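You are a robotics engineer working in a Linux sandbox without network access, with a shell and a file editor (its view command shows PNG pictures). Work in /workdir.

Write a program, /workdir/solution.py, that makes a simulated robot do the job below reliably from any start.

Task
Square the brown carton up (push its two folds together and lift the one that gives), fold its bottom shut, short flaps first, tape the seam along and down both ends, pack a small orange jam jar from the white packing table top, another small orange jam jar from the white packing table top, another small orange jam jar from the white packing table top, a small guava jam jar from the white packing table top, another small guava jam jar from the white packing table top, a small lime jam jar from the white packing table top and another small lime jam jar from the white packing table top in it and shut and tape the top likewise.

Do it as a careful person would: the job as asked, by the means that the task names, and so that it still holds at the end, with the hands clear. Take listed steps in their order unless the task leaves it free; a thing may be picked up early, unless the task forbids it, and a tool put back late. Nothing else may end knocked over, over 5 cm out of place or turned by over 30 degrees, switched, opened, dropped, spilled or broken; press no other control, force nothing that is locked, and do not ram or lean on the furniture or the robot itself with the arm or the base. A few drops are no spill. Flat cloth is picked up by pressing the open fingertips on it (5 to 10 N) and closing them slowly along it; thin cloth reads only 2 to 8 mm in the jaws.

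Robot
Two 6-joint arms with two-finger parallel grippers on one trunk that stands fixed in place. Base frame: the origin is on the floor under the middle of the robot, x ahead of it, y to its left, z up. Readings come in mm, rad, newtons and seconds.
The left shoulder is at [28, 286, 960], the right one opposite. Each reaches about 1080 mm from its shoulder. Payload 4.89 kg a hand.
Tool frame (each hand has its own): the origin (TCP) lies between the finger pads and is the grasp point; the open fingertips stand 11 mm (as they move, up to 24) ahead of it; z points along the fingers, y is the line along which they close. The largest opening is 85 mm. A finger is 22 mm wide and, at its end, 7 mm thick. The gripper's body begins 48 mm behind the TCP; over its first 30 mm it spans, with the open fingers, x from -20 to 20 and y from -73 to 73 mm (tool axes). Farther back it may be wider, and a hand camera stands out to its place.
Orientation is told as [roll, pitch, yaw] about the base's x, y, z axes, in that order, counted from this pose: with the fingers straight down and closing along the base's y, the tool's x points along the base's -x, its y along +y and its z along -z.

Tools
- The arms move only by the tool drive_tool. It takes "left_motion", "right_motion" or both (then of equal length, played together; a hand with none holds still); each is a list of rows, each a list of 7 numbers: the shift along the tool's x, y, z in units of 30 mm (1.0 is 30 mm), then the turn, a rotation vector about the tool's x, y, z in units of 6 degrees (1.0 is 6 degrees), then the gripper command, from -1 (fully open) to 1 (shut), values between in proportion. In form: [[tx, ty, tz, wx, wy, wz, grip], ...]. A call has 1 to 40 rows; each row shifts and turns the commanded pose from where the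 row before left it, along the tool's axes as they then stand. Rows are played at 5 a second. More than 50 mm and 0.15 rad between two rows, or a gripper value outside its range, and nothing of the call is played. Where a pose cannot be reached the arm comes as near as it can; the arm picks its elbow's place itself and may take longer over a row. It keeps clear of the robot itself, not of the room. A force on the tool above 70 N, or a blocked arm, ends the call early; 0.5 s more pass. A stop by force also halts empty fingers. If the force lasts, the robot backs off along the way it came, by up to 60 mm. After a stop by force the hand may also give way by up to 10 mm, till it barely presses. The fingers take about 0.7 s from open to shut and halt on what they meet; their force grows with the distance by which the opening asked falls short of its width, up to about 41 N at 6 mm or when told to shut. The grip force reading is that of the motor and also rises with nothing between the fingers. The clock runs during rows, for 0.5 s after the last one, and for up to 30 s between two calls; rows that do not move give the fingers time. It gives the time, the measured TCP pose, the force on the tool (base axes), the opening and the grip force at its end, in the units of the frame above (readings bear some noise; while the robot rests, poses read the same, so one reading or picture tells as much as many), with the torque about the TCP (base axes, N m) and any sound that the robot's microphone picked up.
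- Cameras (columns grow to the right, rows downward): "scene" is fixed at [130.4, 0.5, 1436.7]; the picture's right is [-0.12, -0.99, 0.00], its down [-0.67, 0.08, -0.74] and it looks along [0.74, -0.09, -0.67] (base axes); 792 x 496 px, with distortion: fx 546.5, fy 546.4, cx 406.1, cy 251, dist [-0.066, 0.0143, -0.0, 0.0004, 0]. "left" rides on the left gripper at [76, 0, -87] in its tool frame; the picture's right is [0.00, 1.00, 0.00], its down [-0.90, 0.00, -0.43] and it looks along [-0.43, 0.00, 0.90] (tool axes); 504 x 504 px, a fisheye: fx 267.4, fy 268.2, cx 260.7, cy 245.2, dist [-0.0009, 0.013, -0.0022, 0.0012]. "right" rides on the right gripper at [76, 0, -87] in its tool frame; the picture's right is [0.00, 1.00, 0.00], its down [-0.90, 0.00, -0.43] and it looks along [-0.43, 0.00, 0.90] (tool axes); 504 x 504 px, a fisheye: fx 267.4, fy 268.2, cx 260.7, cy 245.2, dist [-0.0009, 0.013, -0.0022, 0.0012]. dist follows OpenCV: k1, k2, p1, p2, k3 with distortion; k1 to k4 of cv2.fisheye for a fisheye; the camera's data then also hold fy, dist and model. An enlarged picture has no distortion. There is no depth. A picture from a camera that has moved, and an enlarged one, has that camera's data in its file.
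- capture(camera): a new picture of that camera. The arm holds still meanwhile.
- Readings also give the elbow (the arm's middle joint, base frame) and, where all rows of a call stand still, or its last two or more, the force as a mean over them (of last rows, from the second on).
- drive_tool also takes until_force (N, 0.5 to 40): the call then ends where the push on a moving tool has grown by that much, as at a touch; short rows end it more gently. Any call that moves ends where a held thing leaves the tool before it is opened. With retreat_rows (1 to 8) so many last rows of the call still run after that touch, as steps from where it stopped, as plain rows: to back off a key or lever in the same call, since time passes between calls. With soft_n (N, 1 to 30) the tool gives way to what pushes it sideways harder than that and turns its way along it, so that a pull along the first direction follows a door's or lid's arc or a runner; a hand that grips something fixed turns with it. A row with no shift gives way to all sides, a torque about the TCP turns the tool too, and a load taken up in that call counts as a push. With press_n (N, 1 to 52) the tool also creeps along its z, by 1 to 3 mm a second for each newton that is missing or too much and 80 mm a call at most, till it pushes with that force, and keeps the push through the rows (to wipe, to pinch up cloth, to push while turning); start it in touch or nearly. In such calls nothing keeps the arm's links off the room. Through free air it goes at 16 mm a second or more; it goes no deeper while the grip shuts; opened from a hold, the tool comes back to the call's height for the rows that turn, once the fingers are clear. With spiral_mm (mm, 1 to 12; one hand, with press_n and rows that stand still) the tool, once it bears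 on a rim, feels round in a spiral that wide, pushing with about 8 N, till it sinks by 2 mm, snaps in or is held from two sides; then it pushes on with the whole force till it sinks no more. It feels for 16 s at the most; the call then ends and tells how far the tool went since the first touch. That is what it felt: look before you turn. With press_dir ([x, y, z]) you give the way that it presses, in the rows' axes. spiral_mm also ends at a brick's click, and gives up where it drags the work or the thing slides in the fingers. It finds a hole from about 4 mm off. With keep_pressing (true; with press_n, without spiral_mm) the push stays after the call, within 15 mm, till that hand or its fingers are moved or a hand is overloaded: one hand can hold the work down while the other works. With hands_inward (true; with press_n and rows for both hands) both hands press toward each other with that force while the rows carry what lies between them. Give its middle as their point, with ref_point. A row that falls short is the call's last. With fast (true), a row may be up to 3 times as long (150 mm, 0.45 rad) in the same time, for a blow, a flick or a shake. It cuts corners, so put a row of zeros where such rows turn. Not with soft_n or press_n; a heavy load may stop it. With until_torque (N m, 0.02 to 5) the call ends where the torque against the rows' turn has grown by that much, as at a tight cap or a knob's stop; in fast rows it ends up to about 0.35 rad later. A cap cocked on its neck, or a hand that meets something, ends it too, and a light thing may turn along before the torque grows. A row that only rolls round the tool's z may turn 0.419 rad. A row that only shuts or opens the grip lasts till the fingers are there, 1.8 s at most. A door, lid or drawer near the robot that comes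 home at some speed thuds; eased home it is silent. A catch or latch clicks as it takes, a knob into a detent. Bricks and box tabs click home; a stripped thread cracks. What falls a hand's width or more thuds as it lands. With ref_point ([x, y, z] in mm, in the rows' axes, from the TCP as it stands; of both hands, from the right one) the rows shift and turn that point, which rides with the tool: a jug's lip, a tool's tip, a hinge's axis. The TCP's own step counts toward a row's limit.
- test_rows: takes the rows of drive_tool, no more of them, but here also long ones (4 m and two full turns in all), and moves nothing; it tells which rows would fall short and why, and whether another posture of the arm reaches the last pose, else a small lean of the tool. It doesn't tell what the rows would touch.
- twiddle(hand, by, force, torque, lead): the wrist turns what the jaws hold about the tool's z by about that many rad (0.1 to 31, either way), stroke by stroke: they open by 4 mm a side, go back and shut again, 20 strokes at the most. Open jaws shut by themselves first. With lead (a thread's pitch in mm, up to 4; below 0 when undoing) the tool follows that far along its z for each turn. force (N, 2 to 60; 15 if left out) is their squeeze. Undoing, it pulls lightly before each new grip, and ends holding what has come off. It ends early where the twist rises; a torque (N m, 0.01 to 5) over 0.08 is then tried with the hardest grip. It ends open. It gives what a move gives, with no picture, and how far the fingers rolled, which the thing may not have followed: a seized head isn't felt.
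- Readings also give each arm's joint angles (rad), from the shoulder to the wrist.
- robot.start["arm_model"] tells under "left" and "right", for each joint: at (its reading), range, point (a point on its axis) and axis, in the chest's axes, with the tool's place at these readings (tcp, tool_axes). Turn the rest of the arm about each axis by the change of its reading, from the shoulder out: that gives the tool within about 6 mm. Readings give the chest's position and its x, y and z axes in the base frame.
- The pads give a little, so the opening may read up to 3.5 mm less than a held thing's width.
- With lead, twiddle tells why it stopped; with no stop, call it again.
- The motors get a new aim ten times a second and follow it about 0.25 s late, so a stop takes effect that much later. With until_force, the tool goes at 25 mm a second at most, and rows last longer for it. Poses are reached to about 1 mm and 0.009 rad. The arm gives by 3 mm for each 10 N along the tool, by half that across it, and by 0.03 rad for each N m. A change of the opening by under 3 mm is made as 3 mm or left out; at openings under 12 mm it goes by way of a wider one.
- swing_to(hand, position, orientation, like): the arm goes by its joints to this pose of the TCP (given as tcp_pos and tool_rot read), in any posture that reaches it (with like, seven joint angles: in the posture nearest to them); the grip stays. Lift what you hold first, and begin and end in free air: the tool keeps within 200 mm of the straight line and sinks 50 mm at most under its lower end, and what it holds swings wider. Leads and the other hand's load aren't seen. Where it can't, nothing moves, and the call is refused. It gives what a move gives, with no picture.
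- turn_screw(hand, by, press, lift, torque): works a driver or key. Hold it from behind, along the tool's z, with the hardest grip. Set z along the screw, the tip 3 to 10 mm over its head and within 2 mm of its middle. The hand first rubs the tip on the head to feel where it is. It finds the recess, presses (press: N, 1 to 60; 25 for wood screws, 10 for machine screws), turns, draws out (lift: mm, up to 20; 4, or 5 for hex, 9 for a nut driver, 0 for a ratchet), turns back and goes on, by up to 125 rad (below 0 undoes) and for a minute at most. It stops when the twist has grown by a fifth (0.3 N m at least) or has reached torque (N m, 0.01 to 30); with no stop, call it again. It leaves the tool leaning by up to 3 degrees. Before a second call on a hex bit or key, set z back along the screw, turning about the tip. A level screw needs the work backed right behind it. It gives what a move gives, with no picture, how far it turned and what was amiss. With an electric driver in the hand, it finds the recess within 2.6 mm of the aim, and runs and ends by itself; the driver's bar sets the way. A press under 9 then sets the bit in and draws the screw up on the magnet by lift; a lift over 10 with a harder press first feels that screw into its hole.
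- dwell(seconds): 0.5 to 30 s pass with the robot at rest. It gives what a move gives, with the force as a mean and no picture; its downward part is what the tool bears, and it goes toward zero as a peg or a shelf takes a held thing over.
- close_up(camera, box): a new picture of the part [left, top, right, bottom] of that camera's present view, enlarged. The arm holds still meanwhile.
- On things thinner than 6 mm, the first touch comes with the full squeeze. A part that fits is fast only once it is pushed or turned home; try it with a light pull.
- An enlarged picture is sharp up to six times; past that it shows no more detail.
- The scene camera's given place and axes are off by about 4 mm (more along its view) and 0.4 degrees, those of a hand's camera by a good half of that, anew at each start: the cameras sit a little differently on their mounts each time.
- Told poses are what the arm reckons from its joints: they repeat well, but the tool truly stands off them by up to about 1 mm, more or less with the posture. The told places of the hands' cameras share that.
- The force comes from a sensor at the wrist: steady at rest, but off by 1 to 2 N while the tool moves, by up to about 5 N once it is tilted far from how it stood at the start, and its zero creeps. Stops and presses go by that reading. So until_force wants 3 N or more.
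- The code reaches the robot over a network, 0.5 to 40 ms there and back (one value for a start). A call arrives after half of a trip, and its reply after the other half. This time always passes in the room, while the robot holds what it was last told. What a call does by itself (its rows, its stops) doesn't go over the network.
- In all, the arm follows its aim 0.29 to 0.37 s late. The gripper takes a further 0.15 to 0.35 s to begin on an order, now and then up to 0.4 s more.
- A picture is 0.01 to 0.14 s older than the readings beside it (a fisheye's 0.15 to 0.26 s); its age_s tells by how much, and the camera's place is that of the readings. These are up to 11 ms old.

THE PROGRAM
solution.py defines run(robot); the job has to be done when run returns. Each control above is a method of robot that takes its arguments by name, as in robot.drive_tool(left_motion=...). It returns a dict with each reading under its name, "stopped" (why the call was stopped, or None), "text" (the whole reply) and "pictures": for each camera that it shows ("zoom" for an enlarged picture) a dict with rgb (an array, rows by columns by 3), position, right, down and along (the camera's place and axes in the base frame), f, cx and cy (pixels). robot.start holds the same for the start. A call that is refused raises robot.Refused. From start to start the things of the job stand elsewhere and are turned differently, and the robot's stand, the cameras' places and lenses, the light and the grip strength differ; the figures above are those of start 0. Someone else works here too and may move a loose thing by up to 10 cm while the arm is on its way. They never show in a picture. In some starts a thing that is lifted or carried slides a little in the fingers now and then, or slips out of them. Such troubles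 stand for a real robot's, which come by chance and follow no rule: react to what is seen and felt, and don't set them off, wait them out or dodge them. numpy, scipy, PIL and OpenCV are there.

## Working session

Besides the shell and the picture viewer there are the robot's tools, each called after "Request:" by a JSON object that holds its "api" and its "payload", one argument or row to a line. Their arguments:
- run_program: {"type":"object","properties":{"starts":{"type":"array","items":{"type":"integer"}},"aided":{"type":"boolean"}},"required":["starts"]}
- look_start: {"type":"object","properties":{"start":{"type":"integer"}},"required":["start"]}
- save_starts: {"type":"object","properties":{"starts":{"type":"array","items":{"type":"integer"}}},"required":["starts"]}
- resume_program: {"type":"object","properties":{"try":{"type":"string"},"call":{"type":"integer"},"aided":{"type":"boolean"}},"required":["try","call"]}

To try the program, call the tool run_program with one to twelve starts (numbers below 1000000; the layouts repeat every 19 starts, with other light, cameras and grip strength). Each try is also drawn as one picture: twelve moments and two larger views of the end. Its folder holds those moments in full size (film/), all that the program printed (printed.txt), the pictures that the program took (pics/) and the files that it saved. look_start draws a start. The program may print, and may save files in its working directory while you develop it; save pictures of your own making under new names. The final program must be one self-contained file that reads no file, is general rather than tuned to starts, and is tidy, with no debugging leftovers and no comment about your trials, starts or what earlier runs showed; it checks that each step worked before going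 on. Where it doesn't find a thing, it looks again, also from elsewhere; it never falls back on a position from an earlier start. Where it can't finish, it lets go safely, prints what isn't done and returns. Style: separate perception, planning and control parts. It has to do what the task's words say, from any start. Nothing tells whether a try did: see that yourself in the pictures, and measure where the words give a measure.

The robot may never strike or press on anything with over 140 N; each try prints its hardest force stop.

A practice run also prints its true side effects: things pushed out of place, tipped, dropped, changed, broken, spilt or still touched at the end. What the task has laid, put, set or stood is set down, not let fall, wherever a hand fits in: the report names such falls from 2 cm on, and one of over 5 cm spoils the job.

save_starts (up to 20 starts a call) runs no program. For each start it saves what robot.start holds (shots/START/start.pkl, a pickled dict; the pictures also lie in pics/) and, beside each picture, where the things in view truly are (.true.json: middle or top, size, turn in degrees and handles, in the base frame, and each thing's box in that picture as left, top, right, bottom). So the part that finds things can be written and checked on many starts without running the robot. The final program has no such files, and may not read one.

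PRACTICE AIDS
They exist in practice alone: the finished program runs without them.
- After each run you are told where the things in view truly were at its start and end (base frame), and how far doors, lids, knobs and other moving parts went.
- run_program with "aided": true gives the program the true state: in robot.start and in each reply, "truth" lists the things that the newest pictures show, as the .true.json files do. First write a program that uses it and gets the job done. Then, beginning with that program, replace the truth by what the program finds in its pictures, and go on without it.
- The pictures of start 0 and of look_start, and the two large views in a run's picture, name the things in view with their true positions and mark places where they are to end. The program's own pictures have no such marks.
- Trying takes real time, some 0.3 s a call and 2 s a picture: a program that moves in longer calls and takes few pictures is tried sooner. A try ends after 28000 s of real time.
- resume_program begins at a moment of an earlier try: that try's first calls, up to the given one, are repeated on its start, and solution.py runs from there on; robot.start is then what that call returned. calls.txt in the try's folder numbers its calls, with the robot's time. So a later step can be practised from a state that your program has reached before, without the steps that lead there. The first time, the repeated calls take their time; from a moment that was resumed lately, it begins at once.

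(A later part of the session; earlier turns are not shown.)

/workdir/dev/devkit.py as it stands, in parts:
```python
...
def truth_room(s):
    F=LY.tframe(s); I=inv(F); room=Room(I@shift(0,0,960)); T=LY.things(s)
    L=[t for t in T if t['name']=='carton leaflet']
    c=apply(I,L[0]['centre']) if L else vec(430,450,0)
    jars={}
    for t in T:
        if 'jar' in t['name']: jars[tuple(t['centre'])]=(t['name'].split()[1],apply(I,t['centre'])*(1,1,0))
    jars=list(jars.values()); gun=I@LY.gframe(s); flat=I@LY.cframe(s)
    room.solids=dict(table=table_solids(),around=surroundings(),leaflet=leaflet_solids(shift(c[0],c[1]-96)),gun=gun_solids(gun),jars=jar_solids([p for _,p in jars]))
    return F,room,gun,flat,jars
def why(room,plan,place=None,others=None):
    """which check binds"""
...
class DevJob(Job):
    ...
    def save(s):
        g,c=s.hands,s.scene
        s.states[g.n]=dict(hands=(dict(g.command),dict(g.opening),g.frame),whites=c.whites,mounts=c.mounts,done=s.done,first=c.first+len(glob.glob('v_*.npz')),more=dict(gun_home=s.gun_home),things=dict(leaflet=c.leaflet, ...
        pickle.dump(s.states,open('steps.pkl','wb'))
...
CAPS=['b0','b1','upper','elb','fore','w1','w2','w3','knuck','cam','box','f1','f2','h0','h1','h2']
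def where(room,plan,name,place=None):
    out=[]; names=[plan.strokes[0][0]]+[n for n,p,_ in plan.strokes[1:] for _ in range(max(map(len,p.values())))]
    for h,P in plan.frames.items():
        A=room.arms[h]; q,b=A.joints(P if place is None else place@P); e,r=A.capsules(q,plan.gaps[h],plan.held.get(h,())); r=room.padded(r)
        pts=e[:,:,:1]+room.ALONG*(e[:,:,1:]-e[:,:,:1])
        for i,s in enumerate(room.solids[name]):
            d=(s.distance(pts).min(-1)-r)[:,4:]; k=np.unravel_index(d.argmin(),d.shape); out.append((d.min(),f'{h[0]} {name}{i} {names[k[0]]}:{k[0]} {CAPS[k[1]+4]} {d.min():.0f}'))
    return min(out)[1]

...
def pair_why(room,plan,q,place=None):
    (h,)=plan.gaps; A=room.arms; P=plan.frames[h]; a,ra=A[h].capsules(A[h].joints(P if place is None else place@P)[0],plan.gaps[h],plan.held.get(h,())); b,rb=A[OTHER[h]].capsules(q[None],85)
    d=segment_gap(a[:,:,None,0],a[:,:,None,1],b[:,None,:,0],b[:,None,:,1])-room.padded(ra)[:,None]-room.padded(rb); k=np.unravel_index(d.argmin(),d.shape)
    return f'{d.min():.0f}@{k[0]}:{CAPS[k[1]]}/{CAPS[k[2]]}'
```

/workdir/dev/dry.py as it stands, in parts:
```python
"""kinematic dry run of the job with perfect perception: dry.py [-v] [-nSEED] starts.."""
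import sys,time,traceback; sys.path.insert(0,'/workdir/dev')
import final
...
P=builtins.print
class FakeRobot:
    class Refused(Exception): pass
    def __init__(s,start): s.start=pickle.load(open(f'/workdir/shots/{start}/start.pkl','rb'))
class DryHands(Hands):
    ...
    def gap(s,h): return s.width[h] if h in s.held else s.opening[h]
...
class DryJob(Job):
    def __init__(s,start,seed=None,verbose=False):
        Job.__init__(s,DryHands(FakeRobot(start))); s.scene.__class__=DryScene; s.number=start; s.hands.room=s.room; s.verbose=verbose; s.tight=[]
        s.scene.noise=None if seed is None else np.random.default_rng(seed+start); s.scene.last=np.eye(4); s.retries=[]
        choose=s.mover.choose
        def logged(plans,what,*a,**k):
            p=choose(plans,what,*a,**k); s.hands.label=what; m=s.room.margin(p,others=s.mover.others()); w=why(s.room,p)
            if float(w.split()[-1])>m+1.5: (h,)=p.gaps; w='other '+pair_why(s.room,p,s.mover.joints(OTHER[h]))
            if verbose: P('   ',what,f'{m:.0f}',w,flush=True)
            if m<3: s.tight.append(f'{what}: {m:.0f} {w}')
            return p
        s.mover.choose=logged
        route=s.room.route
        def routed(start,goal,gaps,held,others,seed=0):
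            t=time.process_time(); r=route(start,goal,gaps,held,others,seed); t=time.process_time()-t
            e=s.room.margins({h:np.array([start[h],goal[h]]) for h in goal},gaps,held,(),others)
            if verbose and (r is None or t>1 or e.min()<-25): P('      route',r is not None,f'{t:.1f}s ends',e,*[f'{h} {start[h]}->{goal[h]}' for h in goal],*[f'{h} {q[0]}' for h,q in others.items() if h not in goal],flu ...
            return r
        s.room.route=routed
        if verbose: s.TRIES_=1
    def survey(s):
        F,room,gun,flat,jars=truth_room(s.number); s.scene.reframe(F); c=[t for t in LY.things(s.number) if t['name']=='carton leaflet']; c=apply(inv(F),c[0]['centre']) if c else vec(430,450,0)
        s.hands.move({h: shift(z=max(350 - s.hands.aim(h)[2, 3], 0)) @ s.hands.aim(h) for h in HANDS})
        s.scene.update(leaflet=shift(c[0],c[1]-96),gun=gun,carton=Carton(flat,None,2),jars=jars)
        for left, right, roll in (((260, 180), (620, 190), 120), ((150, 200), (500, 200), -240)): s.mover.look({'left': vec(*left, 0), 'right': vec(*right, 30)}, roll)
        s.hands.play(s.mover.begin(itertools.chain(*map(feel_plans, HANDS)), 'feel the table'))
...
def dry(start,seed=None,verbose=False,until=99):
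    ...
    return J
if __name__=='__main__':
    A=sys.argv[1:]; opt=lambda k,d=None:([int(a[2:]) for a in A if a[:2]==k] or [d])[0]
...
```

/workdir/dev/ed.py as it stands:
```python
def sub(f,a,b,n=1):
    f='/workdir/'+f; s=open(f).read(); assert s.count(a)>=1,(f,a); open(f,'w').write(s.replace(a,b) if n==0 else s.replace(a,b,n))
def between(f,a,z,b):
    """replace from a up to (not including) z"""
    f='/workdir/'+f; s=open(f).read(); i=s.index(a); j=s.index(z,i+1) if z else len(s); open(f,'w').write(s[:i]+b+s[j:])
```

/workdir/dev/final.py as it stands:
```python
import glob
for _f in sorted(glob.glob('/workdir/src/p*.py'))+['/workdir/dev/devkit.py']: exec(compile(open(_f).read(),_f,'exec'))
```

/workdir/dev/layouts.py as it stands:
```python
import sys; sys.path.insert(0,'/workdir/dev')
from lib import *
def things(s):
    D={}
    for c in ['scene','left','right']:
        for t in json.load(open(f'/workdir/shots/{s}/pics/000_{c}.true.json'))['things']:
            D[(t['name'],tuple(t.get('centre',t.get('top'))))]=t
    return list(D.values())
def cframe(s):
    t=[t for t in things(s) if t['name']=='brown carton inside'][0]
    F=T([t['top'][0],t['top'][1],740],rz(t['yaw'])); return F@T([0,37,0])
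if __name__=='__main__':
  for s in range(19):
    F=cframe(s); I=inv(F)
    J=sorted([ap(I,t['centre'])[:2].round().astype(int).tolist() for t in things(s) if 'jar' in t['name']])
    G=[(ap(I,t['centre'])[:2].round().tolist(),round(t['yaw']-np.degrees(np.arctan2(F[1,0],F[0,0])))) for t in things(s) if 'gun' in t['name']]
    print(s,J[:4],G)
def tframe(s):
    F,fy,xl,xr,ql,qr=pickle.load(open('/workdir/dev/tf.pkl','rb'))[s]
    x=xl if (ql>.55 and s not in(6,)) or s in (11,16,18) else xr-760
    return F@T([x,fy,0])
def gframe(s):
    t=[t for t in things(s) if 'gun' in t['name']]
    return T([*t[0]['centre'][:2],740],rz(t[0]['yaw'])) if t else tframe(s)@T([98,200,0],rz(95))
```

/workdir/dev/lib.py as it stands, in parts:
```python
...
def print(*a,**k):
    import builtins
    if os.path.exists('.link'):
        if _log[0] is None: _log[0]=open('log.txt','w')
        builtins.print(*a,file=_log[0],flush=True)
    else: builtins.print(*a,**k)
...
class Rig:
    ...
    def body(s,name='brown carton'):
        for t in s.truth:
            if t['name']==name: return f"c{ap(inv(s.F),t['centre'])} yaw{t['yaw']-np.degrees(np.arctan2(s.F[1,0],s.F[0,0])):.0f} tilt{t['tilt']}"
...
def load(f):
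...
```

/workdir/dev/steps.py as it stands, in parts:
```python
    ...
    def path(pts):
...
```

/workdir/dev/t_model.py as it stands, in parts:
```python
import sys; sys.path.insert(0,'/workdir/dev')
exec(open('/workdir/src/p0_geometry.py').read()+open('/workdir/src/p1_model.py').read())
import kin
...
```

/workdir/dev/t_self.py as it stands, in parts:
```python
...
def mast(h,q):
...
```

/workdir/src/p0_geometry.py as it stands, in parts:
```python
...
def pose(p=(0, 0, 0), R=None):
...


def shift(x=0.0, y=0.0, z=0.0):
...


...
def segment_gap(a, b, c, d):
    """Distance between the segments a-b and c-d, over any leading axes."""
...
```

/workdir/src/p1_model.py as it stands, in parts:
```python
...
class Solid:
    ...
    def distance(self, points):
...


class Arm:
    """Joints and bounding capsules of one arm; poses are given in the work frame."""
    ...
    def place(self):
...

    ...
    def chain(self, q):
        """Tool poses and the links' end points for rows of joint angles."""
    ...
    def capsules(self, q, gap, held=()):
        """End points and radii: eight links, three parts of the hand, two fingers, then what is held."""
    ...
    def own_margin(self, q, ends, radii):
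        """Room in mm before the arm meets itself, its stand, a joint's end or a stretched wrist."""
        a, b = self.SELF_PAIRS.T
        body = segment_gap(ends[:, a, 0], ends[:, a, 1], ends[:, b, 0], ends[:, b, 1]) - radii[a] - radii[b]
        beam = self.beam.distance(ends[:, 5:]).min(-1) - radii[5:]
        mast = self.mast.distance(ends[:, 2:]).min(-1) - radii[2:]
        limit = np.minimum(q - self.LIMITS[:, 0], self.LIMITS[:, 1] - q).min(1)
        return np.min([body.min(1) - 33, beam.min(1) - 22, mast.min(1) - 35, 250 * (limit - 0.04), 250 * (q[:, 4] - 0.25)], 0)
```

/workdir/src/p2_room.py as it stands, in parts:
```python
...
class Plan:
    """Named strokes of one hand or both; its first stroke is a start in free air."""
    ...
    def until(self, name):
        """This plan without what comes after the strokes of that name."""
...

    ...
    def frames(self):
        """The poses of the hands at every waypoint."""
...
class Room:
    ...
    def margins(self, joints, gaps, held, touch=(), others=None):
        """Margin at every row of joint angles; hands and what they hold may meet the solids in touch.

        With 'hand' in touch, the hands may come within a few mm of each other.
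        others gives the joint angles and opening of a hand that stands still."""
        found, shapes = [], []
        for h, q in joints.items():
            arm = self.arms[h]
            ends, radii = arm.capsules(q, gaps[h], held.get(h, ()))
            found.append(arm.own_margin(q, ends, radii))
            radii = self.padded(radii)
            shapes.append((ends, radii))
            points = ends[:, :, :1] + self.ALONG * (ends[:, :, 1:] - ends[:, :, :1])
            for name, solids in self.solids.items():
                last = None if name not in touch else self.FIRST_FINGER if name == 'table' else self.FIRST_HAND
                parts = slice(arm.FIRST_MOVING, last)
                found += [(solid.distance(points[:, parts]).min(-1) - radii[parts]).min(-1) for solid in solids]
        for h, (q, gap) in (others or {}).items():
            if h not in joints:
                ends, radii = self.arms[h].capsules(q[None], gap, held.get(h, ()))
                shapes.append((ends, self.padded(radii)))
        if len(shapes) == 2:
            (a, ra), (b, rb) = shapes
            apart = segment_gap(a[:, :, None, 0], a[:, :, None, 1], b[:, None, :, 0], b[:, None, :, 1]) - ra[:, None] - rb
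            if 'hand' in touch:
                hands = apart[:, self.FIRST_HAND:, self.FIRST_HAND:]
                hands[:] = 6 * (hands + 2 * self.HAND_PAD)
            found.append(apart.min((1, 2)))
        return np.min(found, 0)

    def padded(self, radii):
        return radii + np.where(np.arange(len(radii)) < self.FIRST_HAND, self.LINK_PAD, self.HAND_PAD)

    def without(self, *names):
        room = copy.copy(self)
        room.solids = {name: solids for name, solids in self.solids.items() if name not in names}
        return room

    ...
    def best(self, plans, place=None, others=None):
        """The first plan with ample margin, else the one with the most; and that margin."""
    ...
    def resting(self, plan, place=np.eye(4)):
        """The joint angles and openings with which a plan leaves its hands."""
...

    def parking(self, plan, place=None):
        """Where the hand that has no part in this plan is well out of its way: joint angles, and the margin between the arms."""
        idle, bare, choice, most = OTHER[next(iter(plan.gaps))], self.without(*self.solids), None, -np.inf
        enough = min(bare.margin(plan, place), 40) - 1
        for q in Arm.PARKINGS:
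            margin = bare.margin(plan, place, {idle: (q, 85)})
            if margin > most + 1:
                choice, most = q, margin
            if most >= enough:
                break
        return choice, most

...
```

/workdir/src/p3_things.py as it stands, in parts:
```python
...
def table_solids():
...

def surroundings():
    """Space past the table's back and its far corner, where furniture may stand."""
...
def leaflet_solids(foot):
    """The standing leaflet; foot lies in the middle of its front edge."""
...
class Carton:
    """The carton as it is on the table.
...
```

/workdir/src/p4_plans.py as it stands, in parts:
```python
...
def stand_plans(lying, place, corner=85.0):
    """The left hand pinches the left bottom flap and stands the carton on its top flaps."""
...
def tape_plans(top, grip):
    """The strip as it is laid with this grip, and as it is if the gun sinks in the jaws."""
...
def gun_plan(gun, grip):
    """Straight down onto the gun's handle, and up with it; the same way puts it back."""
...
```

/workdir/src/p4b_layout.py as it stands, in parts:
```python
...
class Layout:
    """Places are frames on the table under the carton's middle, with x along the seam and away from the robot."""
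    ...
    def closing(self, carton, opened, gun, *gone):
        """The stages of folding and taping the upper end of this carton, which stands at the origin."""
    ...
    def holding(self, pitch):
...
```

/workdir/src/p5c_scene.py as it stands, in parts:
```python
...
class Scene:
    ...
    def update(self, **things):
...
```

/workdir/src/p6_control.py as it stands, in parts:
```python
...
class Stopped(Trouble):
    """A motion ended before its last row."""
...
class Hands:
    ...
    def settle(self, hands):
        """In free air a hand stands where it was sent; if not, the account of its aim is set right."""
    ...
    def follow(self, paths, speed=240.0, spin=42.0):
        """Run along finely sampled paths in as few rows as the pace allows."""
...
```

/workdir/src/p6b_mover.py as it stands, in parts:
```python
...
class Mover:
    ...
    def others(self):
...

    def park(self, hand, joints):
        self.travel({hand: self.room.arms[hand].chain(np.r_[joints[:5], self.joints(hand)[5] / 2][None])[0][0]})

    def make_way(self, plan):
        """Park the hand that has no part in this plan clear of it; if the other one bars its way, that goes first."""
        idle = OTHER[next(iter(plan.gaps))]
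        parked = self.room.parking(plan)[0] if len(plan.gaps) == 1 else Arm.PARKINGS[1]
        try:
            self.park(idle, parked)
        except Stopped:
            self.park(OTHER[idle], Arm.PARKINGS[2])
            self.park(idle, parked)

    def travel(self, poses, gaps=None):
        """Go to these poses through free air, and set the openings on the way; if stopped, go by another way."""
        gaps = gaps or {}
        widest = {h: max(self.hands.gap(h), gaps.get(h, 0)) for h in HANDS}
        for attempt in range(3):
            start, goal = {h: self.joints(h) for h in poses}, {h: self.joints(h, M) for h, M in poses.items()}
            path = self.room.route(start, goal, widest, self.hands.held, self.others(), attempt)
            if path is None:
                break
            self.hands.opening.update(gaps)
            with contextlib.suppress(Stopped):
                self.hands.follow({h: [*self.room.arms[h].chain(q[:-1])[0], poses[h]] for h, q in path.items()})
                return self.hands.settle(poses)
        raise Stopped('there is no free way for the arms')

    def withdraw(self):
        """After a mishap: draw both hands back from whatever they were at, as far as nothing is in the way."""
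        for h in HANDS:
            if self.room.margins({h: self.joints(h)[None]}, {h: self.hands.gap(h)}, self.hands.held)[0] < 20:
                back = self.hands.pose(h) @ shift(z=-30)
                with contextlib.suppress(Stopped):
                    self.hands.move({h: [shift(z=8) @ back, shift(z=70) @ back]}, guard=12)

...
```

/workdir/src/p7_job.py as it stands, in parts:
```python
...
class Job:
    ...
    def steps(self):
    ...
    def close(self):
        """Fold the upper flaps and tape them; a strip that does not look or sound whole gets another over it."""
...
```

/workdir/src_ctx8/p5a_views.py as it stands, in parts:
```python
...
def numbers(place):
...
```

```bash
cd /workdir && export OMP_NUM_THREADS=1 OPENBLAS_NUM_THREADS=1; cp -r src src_ctx10; python - <<'E'
import sys; sys.path.insert(0,'/workdir/dev')
from ed import *
between('src/p2_room.py','    def parking(self',None,'''    def parking(self, plan, place=np.eye(4)):
        """Joint angles at which the hand that has no part in this plan is well out of its way, and the margin between the arms."""
        ((working, poses),) = plan.frames.items()
        poses = place @ np.vstack([poses, [shift(z=120) @ poses[0]]])
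        swept = self.shape(working, self.arms[working].joints(poses)[0], plan.gaps[working], plan.held)
        choice, most = None, -np.inf
        for q in Arm.PARKINGS:
            margin = self.spacing(swept, self.shape(OTHER[working], q[None], 85, {})).min()
            if margin > most + 1:
                choice, most = q, margin
            if most >= 40:
                break
        return choice, most


class Route:
    """A way through free air, found by growing a tree of joint angles from each of its ends."""

    WEIGHTS = vec(30, 30, 20, 12, 10, 4)          # a unit of length moves a hand by about 25 mm at most
    AMPLE, TRIALS = 10.0, 600

    def __init__(self, room, start, goal, gaps, held, others):
        self.arms, self.ends = [room.arms[h] for h in goal], np.array([[q[h] for h in goal] for q in (start, goal)])
        self.margins = lambda states: room.margins(dict(zip(goal, states.transpose(1, 0, 2))), gaps, held, (), others)
        self.at_ends = self.margins(self.ends)

    def length(self, a, b):
        return (np.abs(a - b) @ self.WEIGHTS).max(-1)

    def line(self, a, b):
        return np.linspace(a, b, int(self.length(a, b)) + 2)

    def advance(self, a, b):
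        """The farthest state on the line from a to b that is freely reached; near the ends, less margin will do."""
        line = self.line(a, b)
        wanted = np.min([least - 3 + 3 * self.length(line, end) for least, end in zip(self.at_ends, self.ends)], 0)
        blocked = np.flatnonzero(self.margins(line) < np.minimum(wanted, self.AMPLE))
        return line[max(blocked[0] - 2, 0)] if len(blocked) else b

    def sample(self, spread, chance):
        """A state that lies off the straight way by about spread, mostly higher."""
        shares = np.clip(chance.uniform(-0.4, 1.4) + chance.normal(size=(len(self.arms), 1)) * spread / 600, 0, 1)
        state = self.ends[0] + shares * (self.ends[1] - self.ends[0])
        for q, arm in zip(state, self.arms):
            moved = pose(spread * (chance.normal(size=3) * (0.5, 0.5, 0.4) + (0, 0, 0.6))) @ arm.chain(q[None])[0]
            q[:5] = arm.joints(moved)[0][0, :5] + chance.normal(size=5) * (0, 0, 0, 1, 1) * spread / 900
        return state

    def find(self, seed=0):
        """The states along the way, or None; with a seed, it is not the straight way."""
        chance, trees = np.random.default_rng(seed), [[[end]] for end in self.ends]
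        for trial in range(20 * seed, self.TRIALS):
            target = self.sample(chance.uniform(30, min(60 + 6 * trial, 320)), chance) if trial else self.ends[1]
            for tree in trees[::-1] if trial % 2 else trees:
                near = min(tree, key=lambda branch: self.length(branch[-1], target))
                tree.append(near + [self.advance(near[-1], target)])
                met, target = tree[-1][-1] is target, tree[-1][-1]
            if met:
                knots = trees[0][-1] + trees[1][-1][-2::-1]
                knots = knots if seed else self.shortened(knots)
                return np.vstack([self.line(a, b)[:-1] for a, b in zip(knots, knots[1:])] + [self.ends[1:]])
        return None

    def shortened(self, knots):
        if len(knots) < 3:
            return knots
        last = next((i for i in range(len(knots) - 1, 1, -1) if self.advance(knots[0], knots[i]) is knots[i]), 1)
        return knots[:1] + self.shortened(knots[last:])
''')
between('src/p2_room.py','        found, shapes = [], []','    def without','''        found, shapes = [], []
        for h, q in joints.items():
            ends, radii = self.shape(h, q, gaps[h], held)
            found.append(self.arms[h].own_margin(q, ends, radii - self.padding(radii)))
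            shapes.append((ends, radii))
            points = ends[:, :, :1] + self.ALONG * (ends[:, :, 1:] - ends[:, :, :1])
            for name, solids in self.solids.items():
                last = None if name not in touch else self.FIRST_FINGER if name == 'table' else self.FIRST_HAND
                parts = slice(Arm.FIRST_MOVING, last)
                found += [(solid.distance(points[:, parts]).min(-1) - radii[parts]).min(-1) for solid in solids]
        shapes += [self.shape(h, q[None], gap, held) for h, (q, gap) in (others or {}).items() if h not in joints]
        if len(shapes) == 2:
            found.append(self.spacing(*shapes, 'hand' in touch))
        return np.min(found, 0)

    def padding(self, radii):
        return np.where(np.arange(len(radii)) < self.FIRST_HAND, self.LINK_PAD, self.HAND_PAD)

    def shape(self, hand, q, gap, held):
        ends, radii = self.arms[hand].capsules(q, gap, held.get(hand, ()))
        return ends, radii + self.padding(radii)

    def spacing(self, first, second, close=False):
        """The margin between the shapes of the two arms; with close, the hands may come within a few mm of each other."""
        (a, ra), (b, rb) = first, second
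        gaps = segment_gap(a[:, :, None, 0], a[:, :, None, 1], b[:, None, :, 0], b[:, None, :, 1]) - ra[:, None] - rb
        if close:
            hands = gaps[:, self.FIRST_HAND:, self.FIRST_HAND:]
            hands[:] = 6 * (hands + 2 * self.HAND_PAD)
        return gaps.min((1, 2))

''')
sub('src/p2_room.py','''        With 'hand' in touch, the hands may come within a few mm of each other.
        others gives''','''        With 'hand' in touch, the hands may come close. others gives''')
sub('src/p1_model.py','''        return np.min([body.min(1) - 33, beam.min(1) - 22, mast.min(1) - 35, 250 * (limit - 0.04), 250 * (q[:, 4] - 0.25)], 0)''',
'''        ahead = self.UPPER * np.sin(q[:, 1]) + self.FORE * np.sin(q[:, 1] + q[:, 2]) + self.DROP * np.cos(q[:, 1] + q[:, 2] - q[:, 3])
        return np.min([body.min(1) - 33, beam.min(1) - 22, mast.min(1) - 35, ahead - 115,
                       250 * (limit - 0.04), 250 * (q[:, 4] - 0.25)], 0)''')
sub('src/p1_model.py','its stand, a joint\'s end or a stretched wrist.','its stand, a joint\'s end, its own axis or a stretched wrist.')
between('src/p6b_mover.py','    def park(self','    def withdraw','''    def park(self, hand, joints):
        joints = np.r_[joints[:5], self.joints(hand)[5] / 2][None]
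        if self.room.margins({hand: joints}, {hand: 85}, self.hands.held, (), self.others())[0] < 0:
            raise Stopped('there is no room to park a hand')
        self.travel({hand: self.room.arms[hand].chain(joints)[0][0]})

    def make_way(self, plan):
        """Park the hand that has no part in this plan clear of it; if the other one bars its way, that goes first."""
        idle = OTHER[next(iter(plan.gaps))]
        parked = self.room.parking(plan)[0] if len(plan.gaps) == 1 else Arm.PARKINGS[1]
        try:
            self.park(idle, parked)
        except Stopped:
            self.park(OTHER[idle], Arm.PARKINGS[2])
            self.park(idle, parked)

    def travel(self, poses, gaps=None):
        """Go to these poses through free air, and set the openings on the way; if stopped, go by another way."""
        gaps = gaps or {}
        widest = {h: max(self.hands.gap(h), gaps.get(h, 0)) for h in HANDS}
        for attempt in range(3):
            start, goal = {h: self.joints(h) for h in poses}, {h: self.joints(h, M) for h, M in poses.items()}
            way = Route(self.room, start, goal, widest, self.hands.held, self.others()).find(attempt)
            if way is None:
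                break
            self.hands.opening.update(gaps)
            with contextlib.suppress(Stopped):
                self.hands.follow({h: [*self.room.arms[h].chain(way[:-1, i])[0], poses[h]] for i, h in enumerate(poses)})
                return self.hands.settle(poses)
        raise Stopped('there is no free way for the arms')

''')
between('dev/dry.py','        route=s.room.route','    def survey','''        find=FIND
        def routed(R,seed=0):
            t=time.process_time(); r=find(R,seed); t=time.process_time()-t
            if verbose and (r is None or t>1 or R.at_ends.min()<-25): P('      route',r is not None and len(r),f'{t:.1f}s ends',R.at_ends,[a.sign for a in R.arms],*R.ends.reshape(-1,6),flush=True)
            return r
        Route.find=routed
''')
sub('dev/dry.py','class FakeRobot','FIND=Route.find\nclass FakeRobot')
sub('dev/devkit.py','r=room.padded(r)','r=r+room.padding(r)')
sub('dev/devkit.py','-room.padded(ra)[:,None]-room.padded(rb)','-(ra+room.padding(ra))[:,None]-rb-room.padding(rb)')
E
(timeout 570 python dev/dry.py -v -u4 7 16 > /tmp/d1.txt 2>&1 &) ; timeout 570 python dev/dry.py -v -u4 18 8 > /tmp/d2.txt 2>&1; sleep 15; cat /tmp/d1.txt /tmp/d2.txt | grep -v '^==' | cut -c1-220
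```

```text
    feel the table 20 l gun 20
    slide the carton 31 r reach 31
    square the carton -0 l gun -0
    stand the carton 31 l table 31
    fold the short flaps 18 pair -13
    fold the left flap 28 other -6@7:f2/box
    fold the right flap 15 r reach 15
    take the gun 0 l carton 0
    tape 45 other 45@1:h0/w2
      route 116 1.0s ends [13.4 26.3] [1.0] [ 0.1  0.   2.6  3.   2.1 -2.3] [ 0.4 -0.3  2.5  3.1  1.4 -0.2]
      route 159 1.2s ends [12.7  1. ] [1.0] [-0.6  0.1  1.8  1.8  0.5 -1. ] [ 0.1  0.3  2.6  3.2  2.1 -2.3]
7: (280,108,95) DONE robot 217s cpu 21s 2:14s | retries [] | tight ['square the carton: -0 l gun -0', 'take the gun: 0 l carton 0'] | moves {}
    feel the table 25 l gun 25
    slide the carton 45 l gun 45
    square the carton 5 l gun 5
    stand the carton 3 other 3@0:w2/upper
      route 116 10.0s ends [88.4 -0.5] [1.0] [-0.4  0.   1.7  1.7  1.6 -0.2] [ 1.2  0.8  1.1  1.8  2.  -1.5]
    fold the short flaps 18 pair -13
    fold the left flap 23 other -6@7:f2/box
    fold the right flap 77 r carton 77
    take the gun 0 l carton 1
    tape 18 other 18@1:h0/w2
16: (280,200,120) DONE robot 231s cpu 40s 2:34s | retries [] | tight ['take the gun: 0 l carton 1'] | moves {}
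    feel the table 15 l self 15
    slide the carton 26 r self 26
    square the carton 1 l gun 1
    stand the carton 7 other 7@0:w2/upper
      route 134 9.6s ends [88.1 -0.5] [1.0] [-0.4  0.   1.7  1.7  1.6 -0.2] [ 1.3  0.7  1.5  2.1  2.1 -1.7]
    fold the short flaps 18 pair -13
    fold the left flap 26 other -6@7:f2/box
    fold the right flap 70 r carton 70
RETRY there is no room to take the gun ['close:196', 'take_gun:241', 'begin:76', 'choose:30']
18: (220,200,120) FAIL step 3 there is no room to take the gun robot 154s cpu 42s 2:37s | retries ['there is no room to take the gun'] | tight ['square the carton: 1 l gun 1'] | moves {}
    feel the table 17 r gun 17
    slide the carton 40 l gun 40
    square the carton 6 l gun 6
    stand the carton 8 l self 8
    fold the short flaps 18 pair -13
    fold the left flap 22 other -6@7:f2/box
    fold the right flap 70 r leaflet 70
RETRY there is no room to take the gun ['close:196', 'take_gun:241', 'begin:76', 'choose:30']
8: (220,199,130) FAIL step 3 there is no room to take the gun robot 148s cpu 34s 2:28s | retries ['there is no room to take the gun'] | tight [] | moves {}
```

```bash
cd /workdir && export OMP_NUM_THREADS=1 OPENBLAS_NUM_THREADS=1; cat > dev/t_turns.py <<'E'
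import sys; sys.path.insert(0,'/workdir/dev')
from final import *
P=builtins.print
def pw(room,plan,others,place):
    (h,)=plan.gaps; q,g=others[OTHER[h]]; a,ra=room.shape(h,room.arms[h].joints(place@plan.frames[h])[0],plan.gaps[h],plan.held); b,rb=room.shape(OTHER[h],q[None],g,{})
    d=segment_gap(a[:,:,None,0],a[:,:,None,1],b[:,None,:,0],b[:,None,:,1])-ra[:,None]-rb
    if 'hand' in plan.touch: d[:,7:,7:]=6*(d[:,7:,7:]+16)
    k=np.unravel_index(d.argmin(),d.shape); names=[plan.strokes[0][0]]+[n for n,p,_ in plan.strokes[1:] for _ in range(max(map(len,p.values())))]
    return f'{d.min():.0f}@{names[k[0]]}:{CAPS[k[1]]}/{CAPS[k[2]]}'
def turns(room,gun,carton,opened,place):
    short,left,right=(list(p(carton.top,opened)) for p in (short_flap_plans,left_flap_plans,right_flap_plans))
    s,ms=room.best(short,place); o=room.resting(s.until('bridge'),place); l,ml=room.best(left,place,o); out=[f'short{short.index(s)} {ms:.0f}',f'left{left.index(l)} {ml:.0f} {pw(room,l,o,place)}']
    o=room.resting(l.until('press'),place); r,mr=room.best(right,place,o); out.append(f'right{right.index(r)} {mr:.0f} {pw(room,r,o,place)}')
    on,aside=(room.resting(r.until(n),place) for n in ('hold','aside'))
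    for g in GUN_GRIPS:
        t=tape_plans(carton.top,g)[0]; out.append(f"| {why(room.without('gun'),t,place)} {pw(room,t.until('join'),on,place)} {pw(room,t,aside,place)} gun {pw(room,gun_plan(gun,g),on,np.eye(4))}")
    return ' '.join(out)
if __name__=='__main__':
    F,room,gun,flat,jars=truth_room(int(sys.argv[1])); top=sys.argv[2]=='t'
    for a in sys.argv[3:]:
        u,v,h=map(float,a.split(',')); P(a,turns(room.without('jars') if top else room,gun,Carton(np.eye(4),lower=SHUT if top else STRAIGHT),SPREAD_REST*top,pose((u,v,0),rz(h))))
E
python dev/t_turns.py 8 b 310,132,150 310,144,130 280,132,150 340,132,150 280,200,120 310,170,170 250,150,140; cat > /tmp/a.py <<'E'
import sys; sys.path.insert(0,'/workdir/dev')
from final import *
F,room,gun,flat,jars=truth_room(8); c=Carton(pose((417,175,0),rz(6)),None,85); room.solids['carton']=c.solids()
for p in stand_plans(c.lying,pose((310,132,0),rz(150))):
    o=[]
    for g in (50,85): q=Plan({'left':g}).add('start',p.start); o.append(where(room,q,'carton'))
    builtins.print(*o)
E
python /tmp/a.py
```

```text
310,132,150 short8 15 left0 -7 -7@fold:w3/w2 right0 15 45@aside:upper/w2 | l self 14 -111@near:w2/upper -106@up:w3/upper gun 39@lift:knuck/f2 | l self -12 -108@near:w3/upper -102@near:w3/upper gun 34@lift:knuck/f2
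310,144,130 short8 15 left0 13 13@fold:box/w2 right0 15 58@leave:b1/knuck | l self 60 -74@start:w3/upper -102@start:w3/upper gun 57@lift:knuck/f1 | l self 38 -76@start:w3/upper -95@start:w3/upper gun 56@lift:knuck/f1
280,132,150 short8 15 left0 -0 -0@fold:box/w2 right0 15 65@leave:b1/knuck | l self 33 -110@start:w2/upper -99@near:w3/upper gun 18@lift:knuck/f1 | l self 4 -110@start:w3/upper -95@near:w3/upper gun 15@lift:knuck/f2
340,132,150 short8 -12 left0 -18 -18@fold:w3/w2 right1 15 19@leave:upper/w2 | l self -4 -111@on:w2/upper -105@up:w3/upper gun 62@lift:knuck/f2 | l self -26 -108@up:w3/upper -107@up:w3/upper gun 58@lift:knuck/f2
280,200,120 short8 15 left0 15 23@fold:box/w2 right0 15 137@leave:b1/knuck | l leaflet 39 -19@start:knuck/upper -53@start:knuck/upper gun 74@lift:knuck/f1 | l leaflet 39 -22@start:knuck/upper -52@start:knuck/upper gun 66@lift:knuck/f1
310,170,170 short5 -70 left0 -45 -45@fold:w3/w2 right2 -18 -18@aside:upper/w3 | l self -3 -85@start:w2/upper -87@start:w2/upper gun 36@lift:knuck/f2 | l self -15 -90@up:w3/upper -95@up:w3/upper gun 29@lift:knuck/f2
250,150,140 short8 15 left0 14 14@fold:box/w2 right0 15 103@leave:b1/knuck | l self 60 -49@start:w3/upper -74@start:w3/upper gun 5@lift:knuck/f1 | l self 45 -48@start:w3/upper -70@start:w3/upper gun 3@lift:knuck/f1
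l carton1 start:0 f2 30 l carton7 start:0 f1 41
l carton1 start:0 f1 30 l carton7 start:0 f2 41
l carton7 start:0 f1 17 l carton7 start:0 f1 18
l carton7 start:0 f2 17 l carton7 start:0 f2 18
l carton7 start:0 f1 -1 l carton7 start:0 f1 -0
l carton7 start:0 f2 -1 l carton7 start:0 f2 -0
```

```bash
cd /workdir && export OMP_NUM_THREADS=1 OPENBLAS_NUM_THREADS=1; cat > dev/t_scan.py <<'E'
import sys; sys.path.insert(0,'/workdir/dev')
from t_turns import *
s=int(sys.argv[1]); top=sys.argv[2]=='t'; F,room,gun,flat,jars=truth_room(s); L=Layout(room)
carton=Carton(np.eye(4),upper=(-SPREAD_REST,)*4,lower=SHUT) if top else Carton(np.eye(4))
S=L.closing(carton,SPREAD_REST*top,gun,*['jars']*top)+L.holding(180*top); N='clear tape right left short turns holdL holdR'.split()
for h in map(int,sys.argv[3].split(',')):
    for back in map(int,sys.argv[4].split(',')):
        row=[]
        for u in range(250,541,40):
            p=pose((u,np.abs(rz(h)[1,:2])@OUTSIDE-6+back,0),rz(h)); m=[]
            for f in S:
                m.append(f(p))
                if m[-1]<-25: break
            k=int(np.argmin(m)); row.append(f'{u}:{N[k]}{m[k]:.0f}')
        P(h,back,*row)
E
python dev/t_scan.py 8 b 70,80,90,100,110,120 0,40,80 > /tmp/d1.txt & python dev/t_scan.py 8 t 70,80,90,100,110,120 0,40,80 > /tmp/d2.txt; wait; cat /tmp/d1.txt /tmp/d2.txt
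```

```text
70 0 250:right-38 290:right-73 330:right-37 370:right-39 410:right-32 450:tape-40 490:tape-68 530:tape-98
70 40 250:right-24 290:tape-23 330:tape-23 370:turns-46 410:tape-45 450:tape-69 490:tape-95 530:tape-124
70 80 250:tape-34 290:tape-34 330:tape-36 370:tape-56 410:tape-77 450:tape-100 490:tape-125 530:tape-151
80 0 250:right-26 290:right-27 330:turns-54 370:short-42 410:short-74 450:short-106 490:tape-34 530:tape-39
80 40 250:turns-23 290:turns-18 330:turns-50 370:short-53 410:short-71 450:tape-26 490:tape-32 530:tape-63
80 80 250:tape-31 290:tape-31 330:tape-31 370:tape-31 410:tape-37 450:tape-40 490:tape-58 530:tape-88
90 0 250:turns-26 290:turns-60 330:turns-85 370:turns-106 410:short-38 450:short-65 490:short-94 530:short-27
90 40 250:turns-23 290:turns-57 330:turns-86 370:short-25 410:short-55 450:short-87 490:short-98 530:tape-33
90 80 250:turns-23 290:tape-26 330:tape-26 370:tape-26 410:tape-26 450:tape-26 490:tape-32 530:tape-29
100 0 250:turns-63 290:turns-91 330:turns-121 370:turns-119 410:short-30 450:short-35 490:short-64 530:short-51
100 40 250:turns-52 290:turns-82 330:turns-107 370:turns-98 410:turns-87 450:short-55 490:short-86 530:short-56
100 80 250:turns-33 290:turns-62 330:turns-78 370:turns-72 410:short-48 450:short-71 490:turns-94 530:tape-27
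110 0 250:turns-88 290:turns-107 330:turns-103 370:turns-92 410:short-92 450:short-59 490:short-38 530:short-77
110 40 250:turns-67 290:turns-80 330:turns-75 370:turns-70 410:turns-80 450:short-31 490:short-44 530:short-79
110 80 250:turns-28 290:turns-41 330:turns-58 370:turns-60 410:turns-71 450:turns-93 490:short-52 530:short-89
120 0 250:turns-79 290:turns-78 330:turns-78 370:turns-100 410:short-75 450:short-40 490:short-79 530:tape-35
120 40 250:turns-40 290:turns-72 330:turns-60 370:turns-94 410:turns-99 450:turns-96 490:turns-98 530:short-120
120 80 250:turns-18 290:turns-41 330:turns-43 370:turns-69 410:turns-95 450:turns-100 490:short-43 530:short-75
70 0 250:tape-26 290:tape-43 330:tape-46 370:tape-47 410:tape-53 450:tape-53 490:tape-59 530:tape-89
70 40 250:tape-48 290:tape-48 330:tape-53 370:tape-53 410:tape-53 450:tape-59 490:tape-86 530:tape-115
70 80 250:tape-48 290:tape-48 330:tape-51 370:tape-53 410:tape-65 450:tape-89 490:tape-115 530:tape-143
80 0 250:tape-27 290:tape-27 330:tape-27 370:tape-32 410:tape-33 450:tape-33 490:tape-51 530:tape-33
80 40 250:tape-31 290:tape-34 330:tape-44 370:tape-48 410:tape-48 450:tape-53 490:short-113 530:tape-56
80 80 250:tape-31 290:tape-48 330:tape-48 370:tape-48 410:tape-53 450:tape-53 490:tape-49 530:tape-81
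90 0 250:tape-36 290:tape-36 330:tape-36 370:tape-36 410:tape-36 450:tape-36 490:tape-36 530:tape-36
90 40 250:turns-23 290:turns-50 330:short-38 370:turns-77 410:tape-28 450:tape-28 490:tape-33 530:tape-36
90 80 250:tape-26 290:tape-31 330:tape-39 370:tape-47 410:tape-48 450:tape-50 490:tape-52 530:tape-26
100 0 250:tape-27 290:tape-27 330:tape-27 370:tape-27 410:tape-27 450:tape-27 490:tape-27 530:tape-27
100 40 250:turns-45 290:turns-71 330:short-41 370:turns-81 410:short-34 450:short-37 490:short-70 530:tape-25
100 80 250:turns-27 290:tape-26 330:tape-31 370:tape-31 410:tape-31 450:tape-31 490:tape-36 530:tape-45
110 0 250:tape-26 290:tape-26 330:tape-26 370:tape-26 410:tape-26 450:tape-26 490:tape-26 530:tape-26
110 40 250:turns-58 290:turns-69 330:short-36 370:short-49 410:short-78 450:short-58 490:turns-97 530:short-62
110 80 250:turns-23 290:turns-34 330:tape-26 370:tape-31 410:tape-31 450:tape-31 490:tape-31 530:tape-31
120 0 250:turns-68 290:short-45 330:short-28 370:short-89 410:short-97 450:turns-98 490:tape-27 530:tape-38
120 40 250:turns-41 290:turns-76 330:short-28 370:short-52 410:short-47 450:turns-97 490:short-64 530:short-103
120 80 250:turns-17 290:turns-40 330:turns-41 370:turns-69 410:turns-94 450:turns-89 490:turns-99 530:short-108
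```

```bash
cd /workdir && export OMP_NUM_THREADS=1 OPENBLAS_NUM_THREADS=1; cat > /tmp/a.py <<'E'
import sys; sys.path.insert(0,'/workdir/dev')
from t_turns import *
def selfwhy(room,plan,place):
    o=[]
    for h,Ps in plan.frames.items():
        A=room.arms[h]; q,b=A.joints(place@Ps); e,r=A.capsules(q,plan.gaps[h],plan.held.get(h,())); a,b=A.SELF_PAIRS.T
        body=segment_gap(e[:,a,0],e[:,a,1],e[:,b,0],e[:,b,1])-r[a]-r[b]-33; k=np.unravel_index(body.argmin(),body.shape)
        o.append(f'{h[0]} {body.min():.0f}@{k[0]} {CAPS[a[k[1]]]}/{CAPS[b[k[1]]]} q{q[k[0]]}')
    return ' '.join(o)
if __name__=='__main__':
  for s in (8,13,16,18):
    F,room,gun,flat,jars=truth_room(s); P(s,'leaflet',room.solids['leaflet'][0].offsets[[0,1,3]],'gun',numbers(gun))
  F,room,gun,flat,jars=truth_room(8); room=room.without('gun','jars')
  for c in (Carton(np.eye(4)),Carton(np.eye(4),lower=SHUT)):
    for u,v,h in ((290,102,90),(290,142,90),(290,113,80),(290,153,80),(290,121,110),(290,161,110)):
        p=pose((u,v,0),rz(h)); P(u,v,h,*[why(room,t,p)+' '+selfwhy(room,t,p) for t in tape_plans(c.top,GUN_GRIPS[0])])
E
cp /tmp/a.py dev/t_selfwhy.py; python /tmp/a.py
```

```text
8 leaflet [-214. -349.  646.] gun [103. 207.  95.]
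13 leaflet [-214. -349.  646.] gun [100. 210.  95.]
16 leaflet [-214. -349.  646.] gun [110.2 213.5  96. ]
18 leaflet [-214. -349.  646.] gun [ 91.8 192.7  95. ]
290 102 90 l self 18 l 119@0 cam/fore q[ 1.1  0.1  2.1  3.2  1.2 -0.3] l self 18 l 115@0 cam/fore q[ 1.2  0.1  2.1  3.   1.3 -0.3]
290 142 90 l leaflet 7 l 123@0 cam/fore q[ 1.1  0.1  2.1  3.2  1.2 -0.3] l leaflet 5 l 118@0 cam/fore q[ 1.1  0.1  2.1  2.9  1.2 -0.3]
290 113 80 l leaflet 18 l 133@0 cam/fore q[ 1.   0.1  2.2  3.1  1.  -0.5] l leaflet 18 l 127@0 cam/fore q[ 1.   0.   2.1  2.9  1.1 -0.5]
290 153 80 l leaflet -7 l 137@0 cam/fore q[ 0.9  0.1  2.2  3.   0.9 -0.6] l leaflet -8 l 130@0 cam/fore q[ 1.   0.   2.1  2.8  1.  -0.6]
290 121 110 l self 28 l 95@0 cam/fore q[1.3 0.3 1.9 3.2 1.6 0. ] l self 28 l 95@0 cam/fore q[1.3 0.3 1.9 3.  1.6 0. ]
290 161 110 l leaflet 35 l 99@0 cam/fore q[ 1.2  0.3  1.9  3.2  1.6 -0. ] l leaflet 35 l 99@0 cam/fore q[ 1.2  0.3  1.8  3.   1.6 -0. ]
290 102 90 l self -36 l 119@0 cam/fore q[ 1.1  0.3  2.2  3.4  1.2 -0.3] l self -36 l 115@0 cam/fore q[ 1.2  0.2  2.1  3.2  1.3 -0.3]
290 142 90 l leaflet -24 l 123@0 cam/fore q[ 1.1  0.3  2.2  3.4  1.2 -0.3] l leaflet -26 l 118@0 cam/fore q[ 1.1  0.2  2.1  3.1  1.2 -0.3]
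290 113 80 l self -27 l 133@0 cam/fore q[ 1.   0.2  2.3  3.3  1.  -0.5] l self -27 l 127@0 cam/fore q[ 1.   0.2  2.2  3.1  1.1 -0.5]
290 153 80 l leaflet -38 l 137@0 cam/fore q[ 0.9  0.2  2.3  3.2  0.9 -0.6] l leaflet -48 l 130@0 cam/fore q[ 1.   0.2  2.2  3.   1.  -0.6]
290 121 110 l self -26 l 95@0 cam/fore q[1.3 0.4 2.  3.4 1.6 0. ] l self -26 l 95@0 cam/fore q[1.3 0.4 1.9 3.2 1.6 0. ]
290 161 110 l self 3 l 99@0 cam/fore q[ 1.2  0.4  2.   3.4  1.6 -0. ] l self 3 l 99@0 cam/fore q[ 1.2  0.4  1.9  3.2  1.6 -0. ]
```

```bash
cd /workdir && for d in runs/051_*; do echo $d $(grep survey $d/log.txt | tail -1 | cut -c1-150); done; ls runs/051_start8/ | head -30; python - <<'E'
import sys; sys.path.insert(0,'/workdir/dev')
from final import *
for s in (8,13,16,18):
    H=pickle.load(open(f'/workdir/runs/051_start{s}/steps.pkl','rb')); builtins.print(s,list(H),numbers(H[max(H)]['things']['leaflet']))
E
```

```text
runs/051_start13 survey [] frame [210.7 14.9 740. ] -90.1 leaflet [381.4 394.6 1.3] flat [301.3 178.9 0.1] err [ 1.6 -0.1 0.6] max 1.8 bw=178 lw=2 rw=2 gun [-
runs/051_start16 survey [] frame [165.5 66.3 739.6] -90.1 leaflet [432.5 447.3 2. ] flat [311.2 296.6 -8.9] err [ 1.6 -0.3 0.6] max 2.0 bw=178 lw=2 rw=2 gun [-
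runs/051_start18 survey [] frame [210.1 66.2 739.7] -90.1 leaflet [422.9 373.4 3.8] flat [315.6 177. -26.1] err [ 0.9 -0.3 1.1] max 1.8 bw=178 lw=2 rw=2 gun [-
runs/051_start4 survey [] frame [278.1 230.1 740. ] -45.1 leaflet [483.1 358.3 0.8] flat [316.3 110.9 -6.9] err [-1.3 0.4 1.5] max 2.4 bw=178 lw=2 rw=2 gun [0
runs/051_start7 survey [] frame [244.5 335.4 739.8] -45.0 leaflet [441.8 383.5 -1.7] flat [307.5 245.1 -11.4] err [-0.9 -0.3 0.9] max 1.7 bw=178 lw=2 gun [-0.9 -
runs/051_start8 survey [] frame [210.4 66.5 739.8] -90.2 leaflet [379.5 393.7 0.4] flat [302.8 178.4 0. ] err [ 1.8 -0.2 2.2] max 3.0 bw=178 lw=2 rw=2 gun [-
c_013.pkl
c_018.pkl
c_021.pkl
c_024.pkl
c_027.pkl
c_030.pkl
calls.txt
film
film.png
log.txt
pics
printed.txt
solution.py
steps.pkl
v_000.npz
v_001.npz
v_002.npz
v_003.npz
v_004.npz
v_005.npz
v_006.npz
v_007.npz
v_008.npz
v_009.npz
v_010.npz
v_011.npz
v_012.npz
v_013.npz
v_014.npz
v_015.npz
8 [16, 49] [379.5 393.7   0.4]
13 [15, 48] [381.4 394.6   1.3]
16 [15, 59] [432.5 447.3   2. ]
18 [16, 48] [422.9 373.4   3.8]
```

```bash
cd /workdir && rm -f view/m.png; ls runs/051_start8/film | head -20; python - <<'E'
from PIL import Image
import glob
f=sorted(glob.glob('/workdir/runs/051_start8/*.png')); print(f)
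im=Image.open(f[0]); print(im.size); w,h=im.size
im.crop((0,int(h*0.55),w,h)).resize((1400,int(1400*h*0.45/w))).save('/workdir/view/m.png')
E
```

```text
00_0s.png
01_23s.png
02_49s.png
03_71s.png
04_84s.png
05_89s.png
06_113s.png
07_139s.png
08_149s.png
09_159s.png
10_178s.png
11_178s.png
['/workdir/runs/051_start8/film.png']
(1280, 1000)
```

View /workdir/view/m.png

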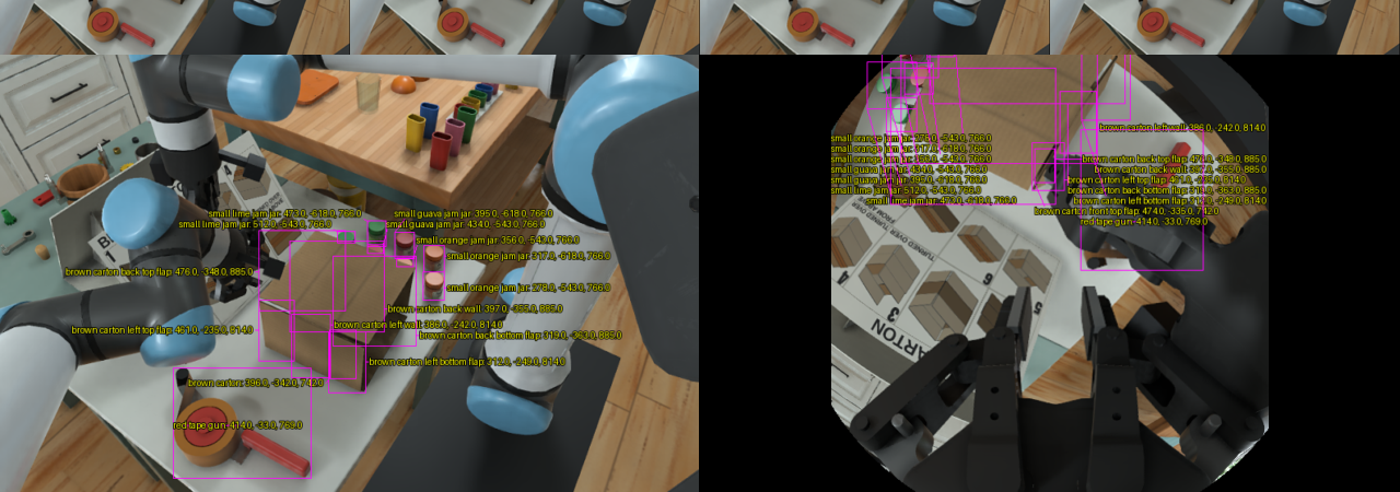

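```bash
cd /workdir && export OMP_NUM_THREADS=1 OPENBLAS_NUM_THREADS=1; python - <<'E'
import sys; sys.path.insert(0,'/workdir/dev')
from ed import *
sub('dev/devkit.py','''    F=LY.tframe(s); I=inv(F); room''','''    R=[d for d in sorted(glob.glob(f'/workdir/runs/*_start{s}/steps.pkl')) if d.split('/')[3]>'047']; st=None
    if R: H=pickle.load(open(R[-1],'rb')); st=H[min(H)]
    F=st['hands'][2] if st else LY.tframe(s); I=inv(F); room''')
sub('dev/devkit.py','''    room.solids=dict(table=table_solids(),around=surroundings(),leaflet=leaflet_solids(shift(c[0],c[1]-96))''','''    room.leaflet=st['things']['leaflet'] if st else shift(c[0],c[1]-96)
    room.solids=dict(table=table_solids(),around=surroundings(),leaflet=leaflet_solids(room.leaflet)''')
sub('dev/dry.py','leaflet=shift(c[0],c[1]-96)','leaflet=room.leaflet')
E
cat > /tmp/a.py <<'E'
import sys; sys.path.insert(0,'/workdir/dev')
from final import *
for s in range(19):
    F,room,gun,flat,jars=truth_room(s)
    builtins.print(s,'L',room.arms['left'].place[:2].round(),'R',room.arms['right'].place[:2].round(),'leaf',numbers(room.leaflet).round(),'gun',numbers(gun).round(),any(t['name']=='carton leaflet' for t in LY.things(s)))
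E
python /tmp/a.py
```

```text
0 L [-340.  -64.] R [ 254. -658.] leaf [430. 354.   0.] gun [ 97. 211.  95.] False
1 L [-399.  129.] R [ 195. -465.] leaf [474. 355.   0.] gun [ 94. 191.  92.] True
2 L [-237.  -17.] R [ 357. -611.] leaf [430. 354.   0.] gun [100. 207.  95.] False
3 L [-249.  -72.] R [ 345. -666.] leaf [425. 373.   0.] gun [ 91. 203.  96.] True
4 L [-288.  -20.] R [ 306. -613.] leaf [483. 358.   1.] gun [104. 193.  94.] True
5 L [-239.  -22.] R [ 356. -616.] leaf [456. 373.   3.] gun [101. 181.  96.] True
6 L [-335.  -32.] R [ 259. -626.] leaf [341. 378.   0.] gun [103. 193.  95.] True
7 L [-190.  -71.] R [ 404. -664.] leaf [442. 384.  -2.] gun [ 97. 205.  95.] True
8 L [-353. -151.] R [ 487. -149.] leaf [379. 394.   0.] gun [ 99. 204.  95.] False
9 L [-226.   84.] R [ 368. -510.] leaf [393. 390.   0.] gun [ 98. 200.  95.] True
10 L [-178.  -25.] R [ 416. -619.] leaf [419. 340.   0.] gun [110. 212.  93.] True
11 L [-239.   79.] R [ 353. -517.] leaf [448. 348.   0.] gun [ 80. 193.  95.] True
12 L [-341.   24.] R [ 253. -570.] leaf [430. 354.   0.] gun [ 96. 198.  95.] False
13 L [-405. -151.] R [ 435. -150.] leaf [381. 395.   1.] gun [ 98. 203.  95.] False
14 L [-309.   38.] R [ 285. -556.] leaf [430. 354.   0.] gun [ 98. 200.  95.] False
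15 L [-181.   27.] R [ 413. -567.] leaf [435. 343.   0.] gun [ 98. 200.  95.] True
16 L [-354. -106.] R [ 486. -105.] leaf [433. 447.   2.] gun [ 96. 313.  96.] False
17 L [-280.  -68.] R [ 314. -662.] leaf [430. 354.   0.] gun [108. 206.  95.] False
18 L [-354. -151.] R [ 486. -150.] leaf [423. 373.   4.] gun [ 94. 194.  95.] False
```

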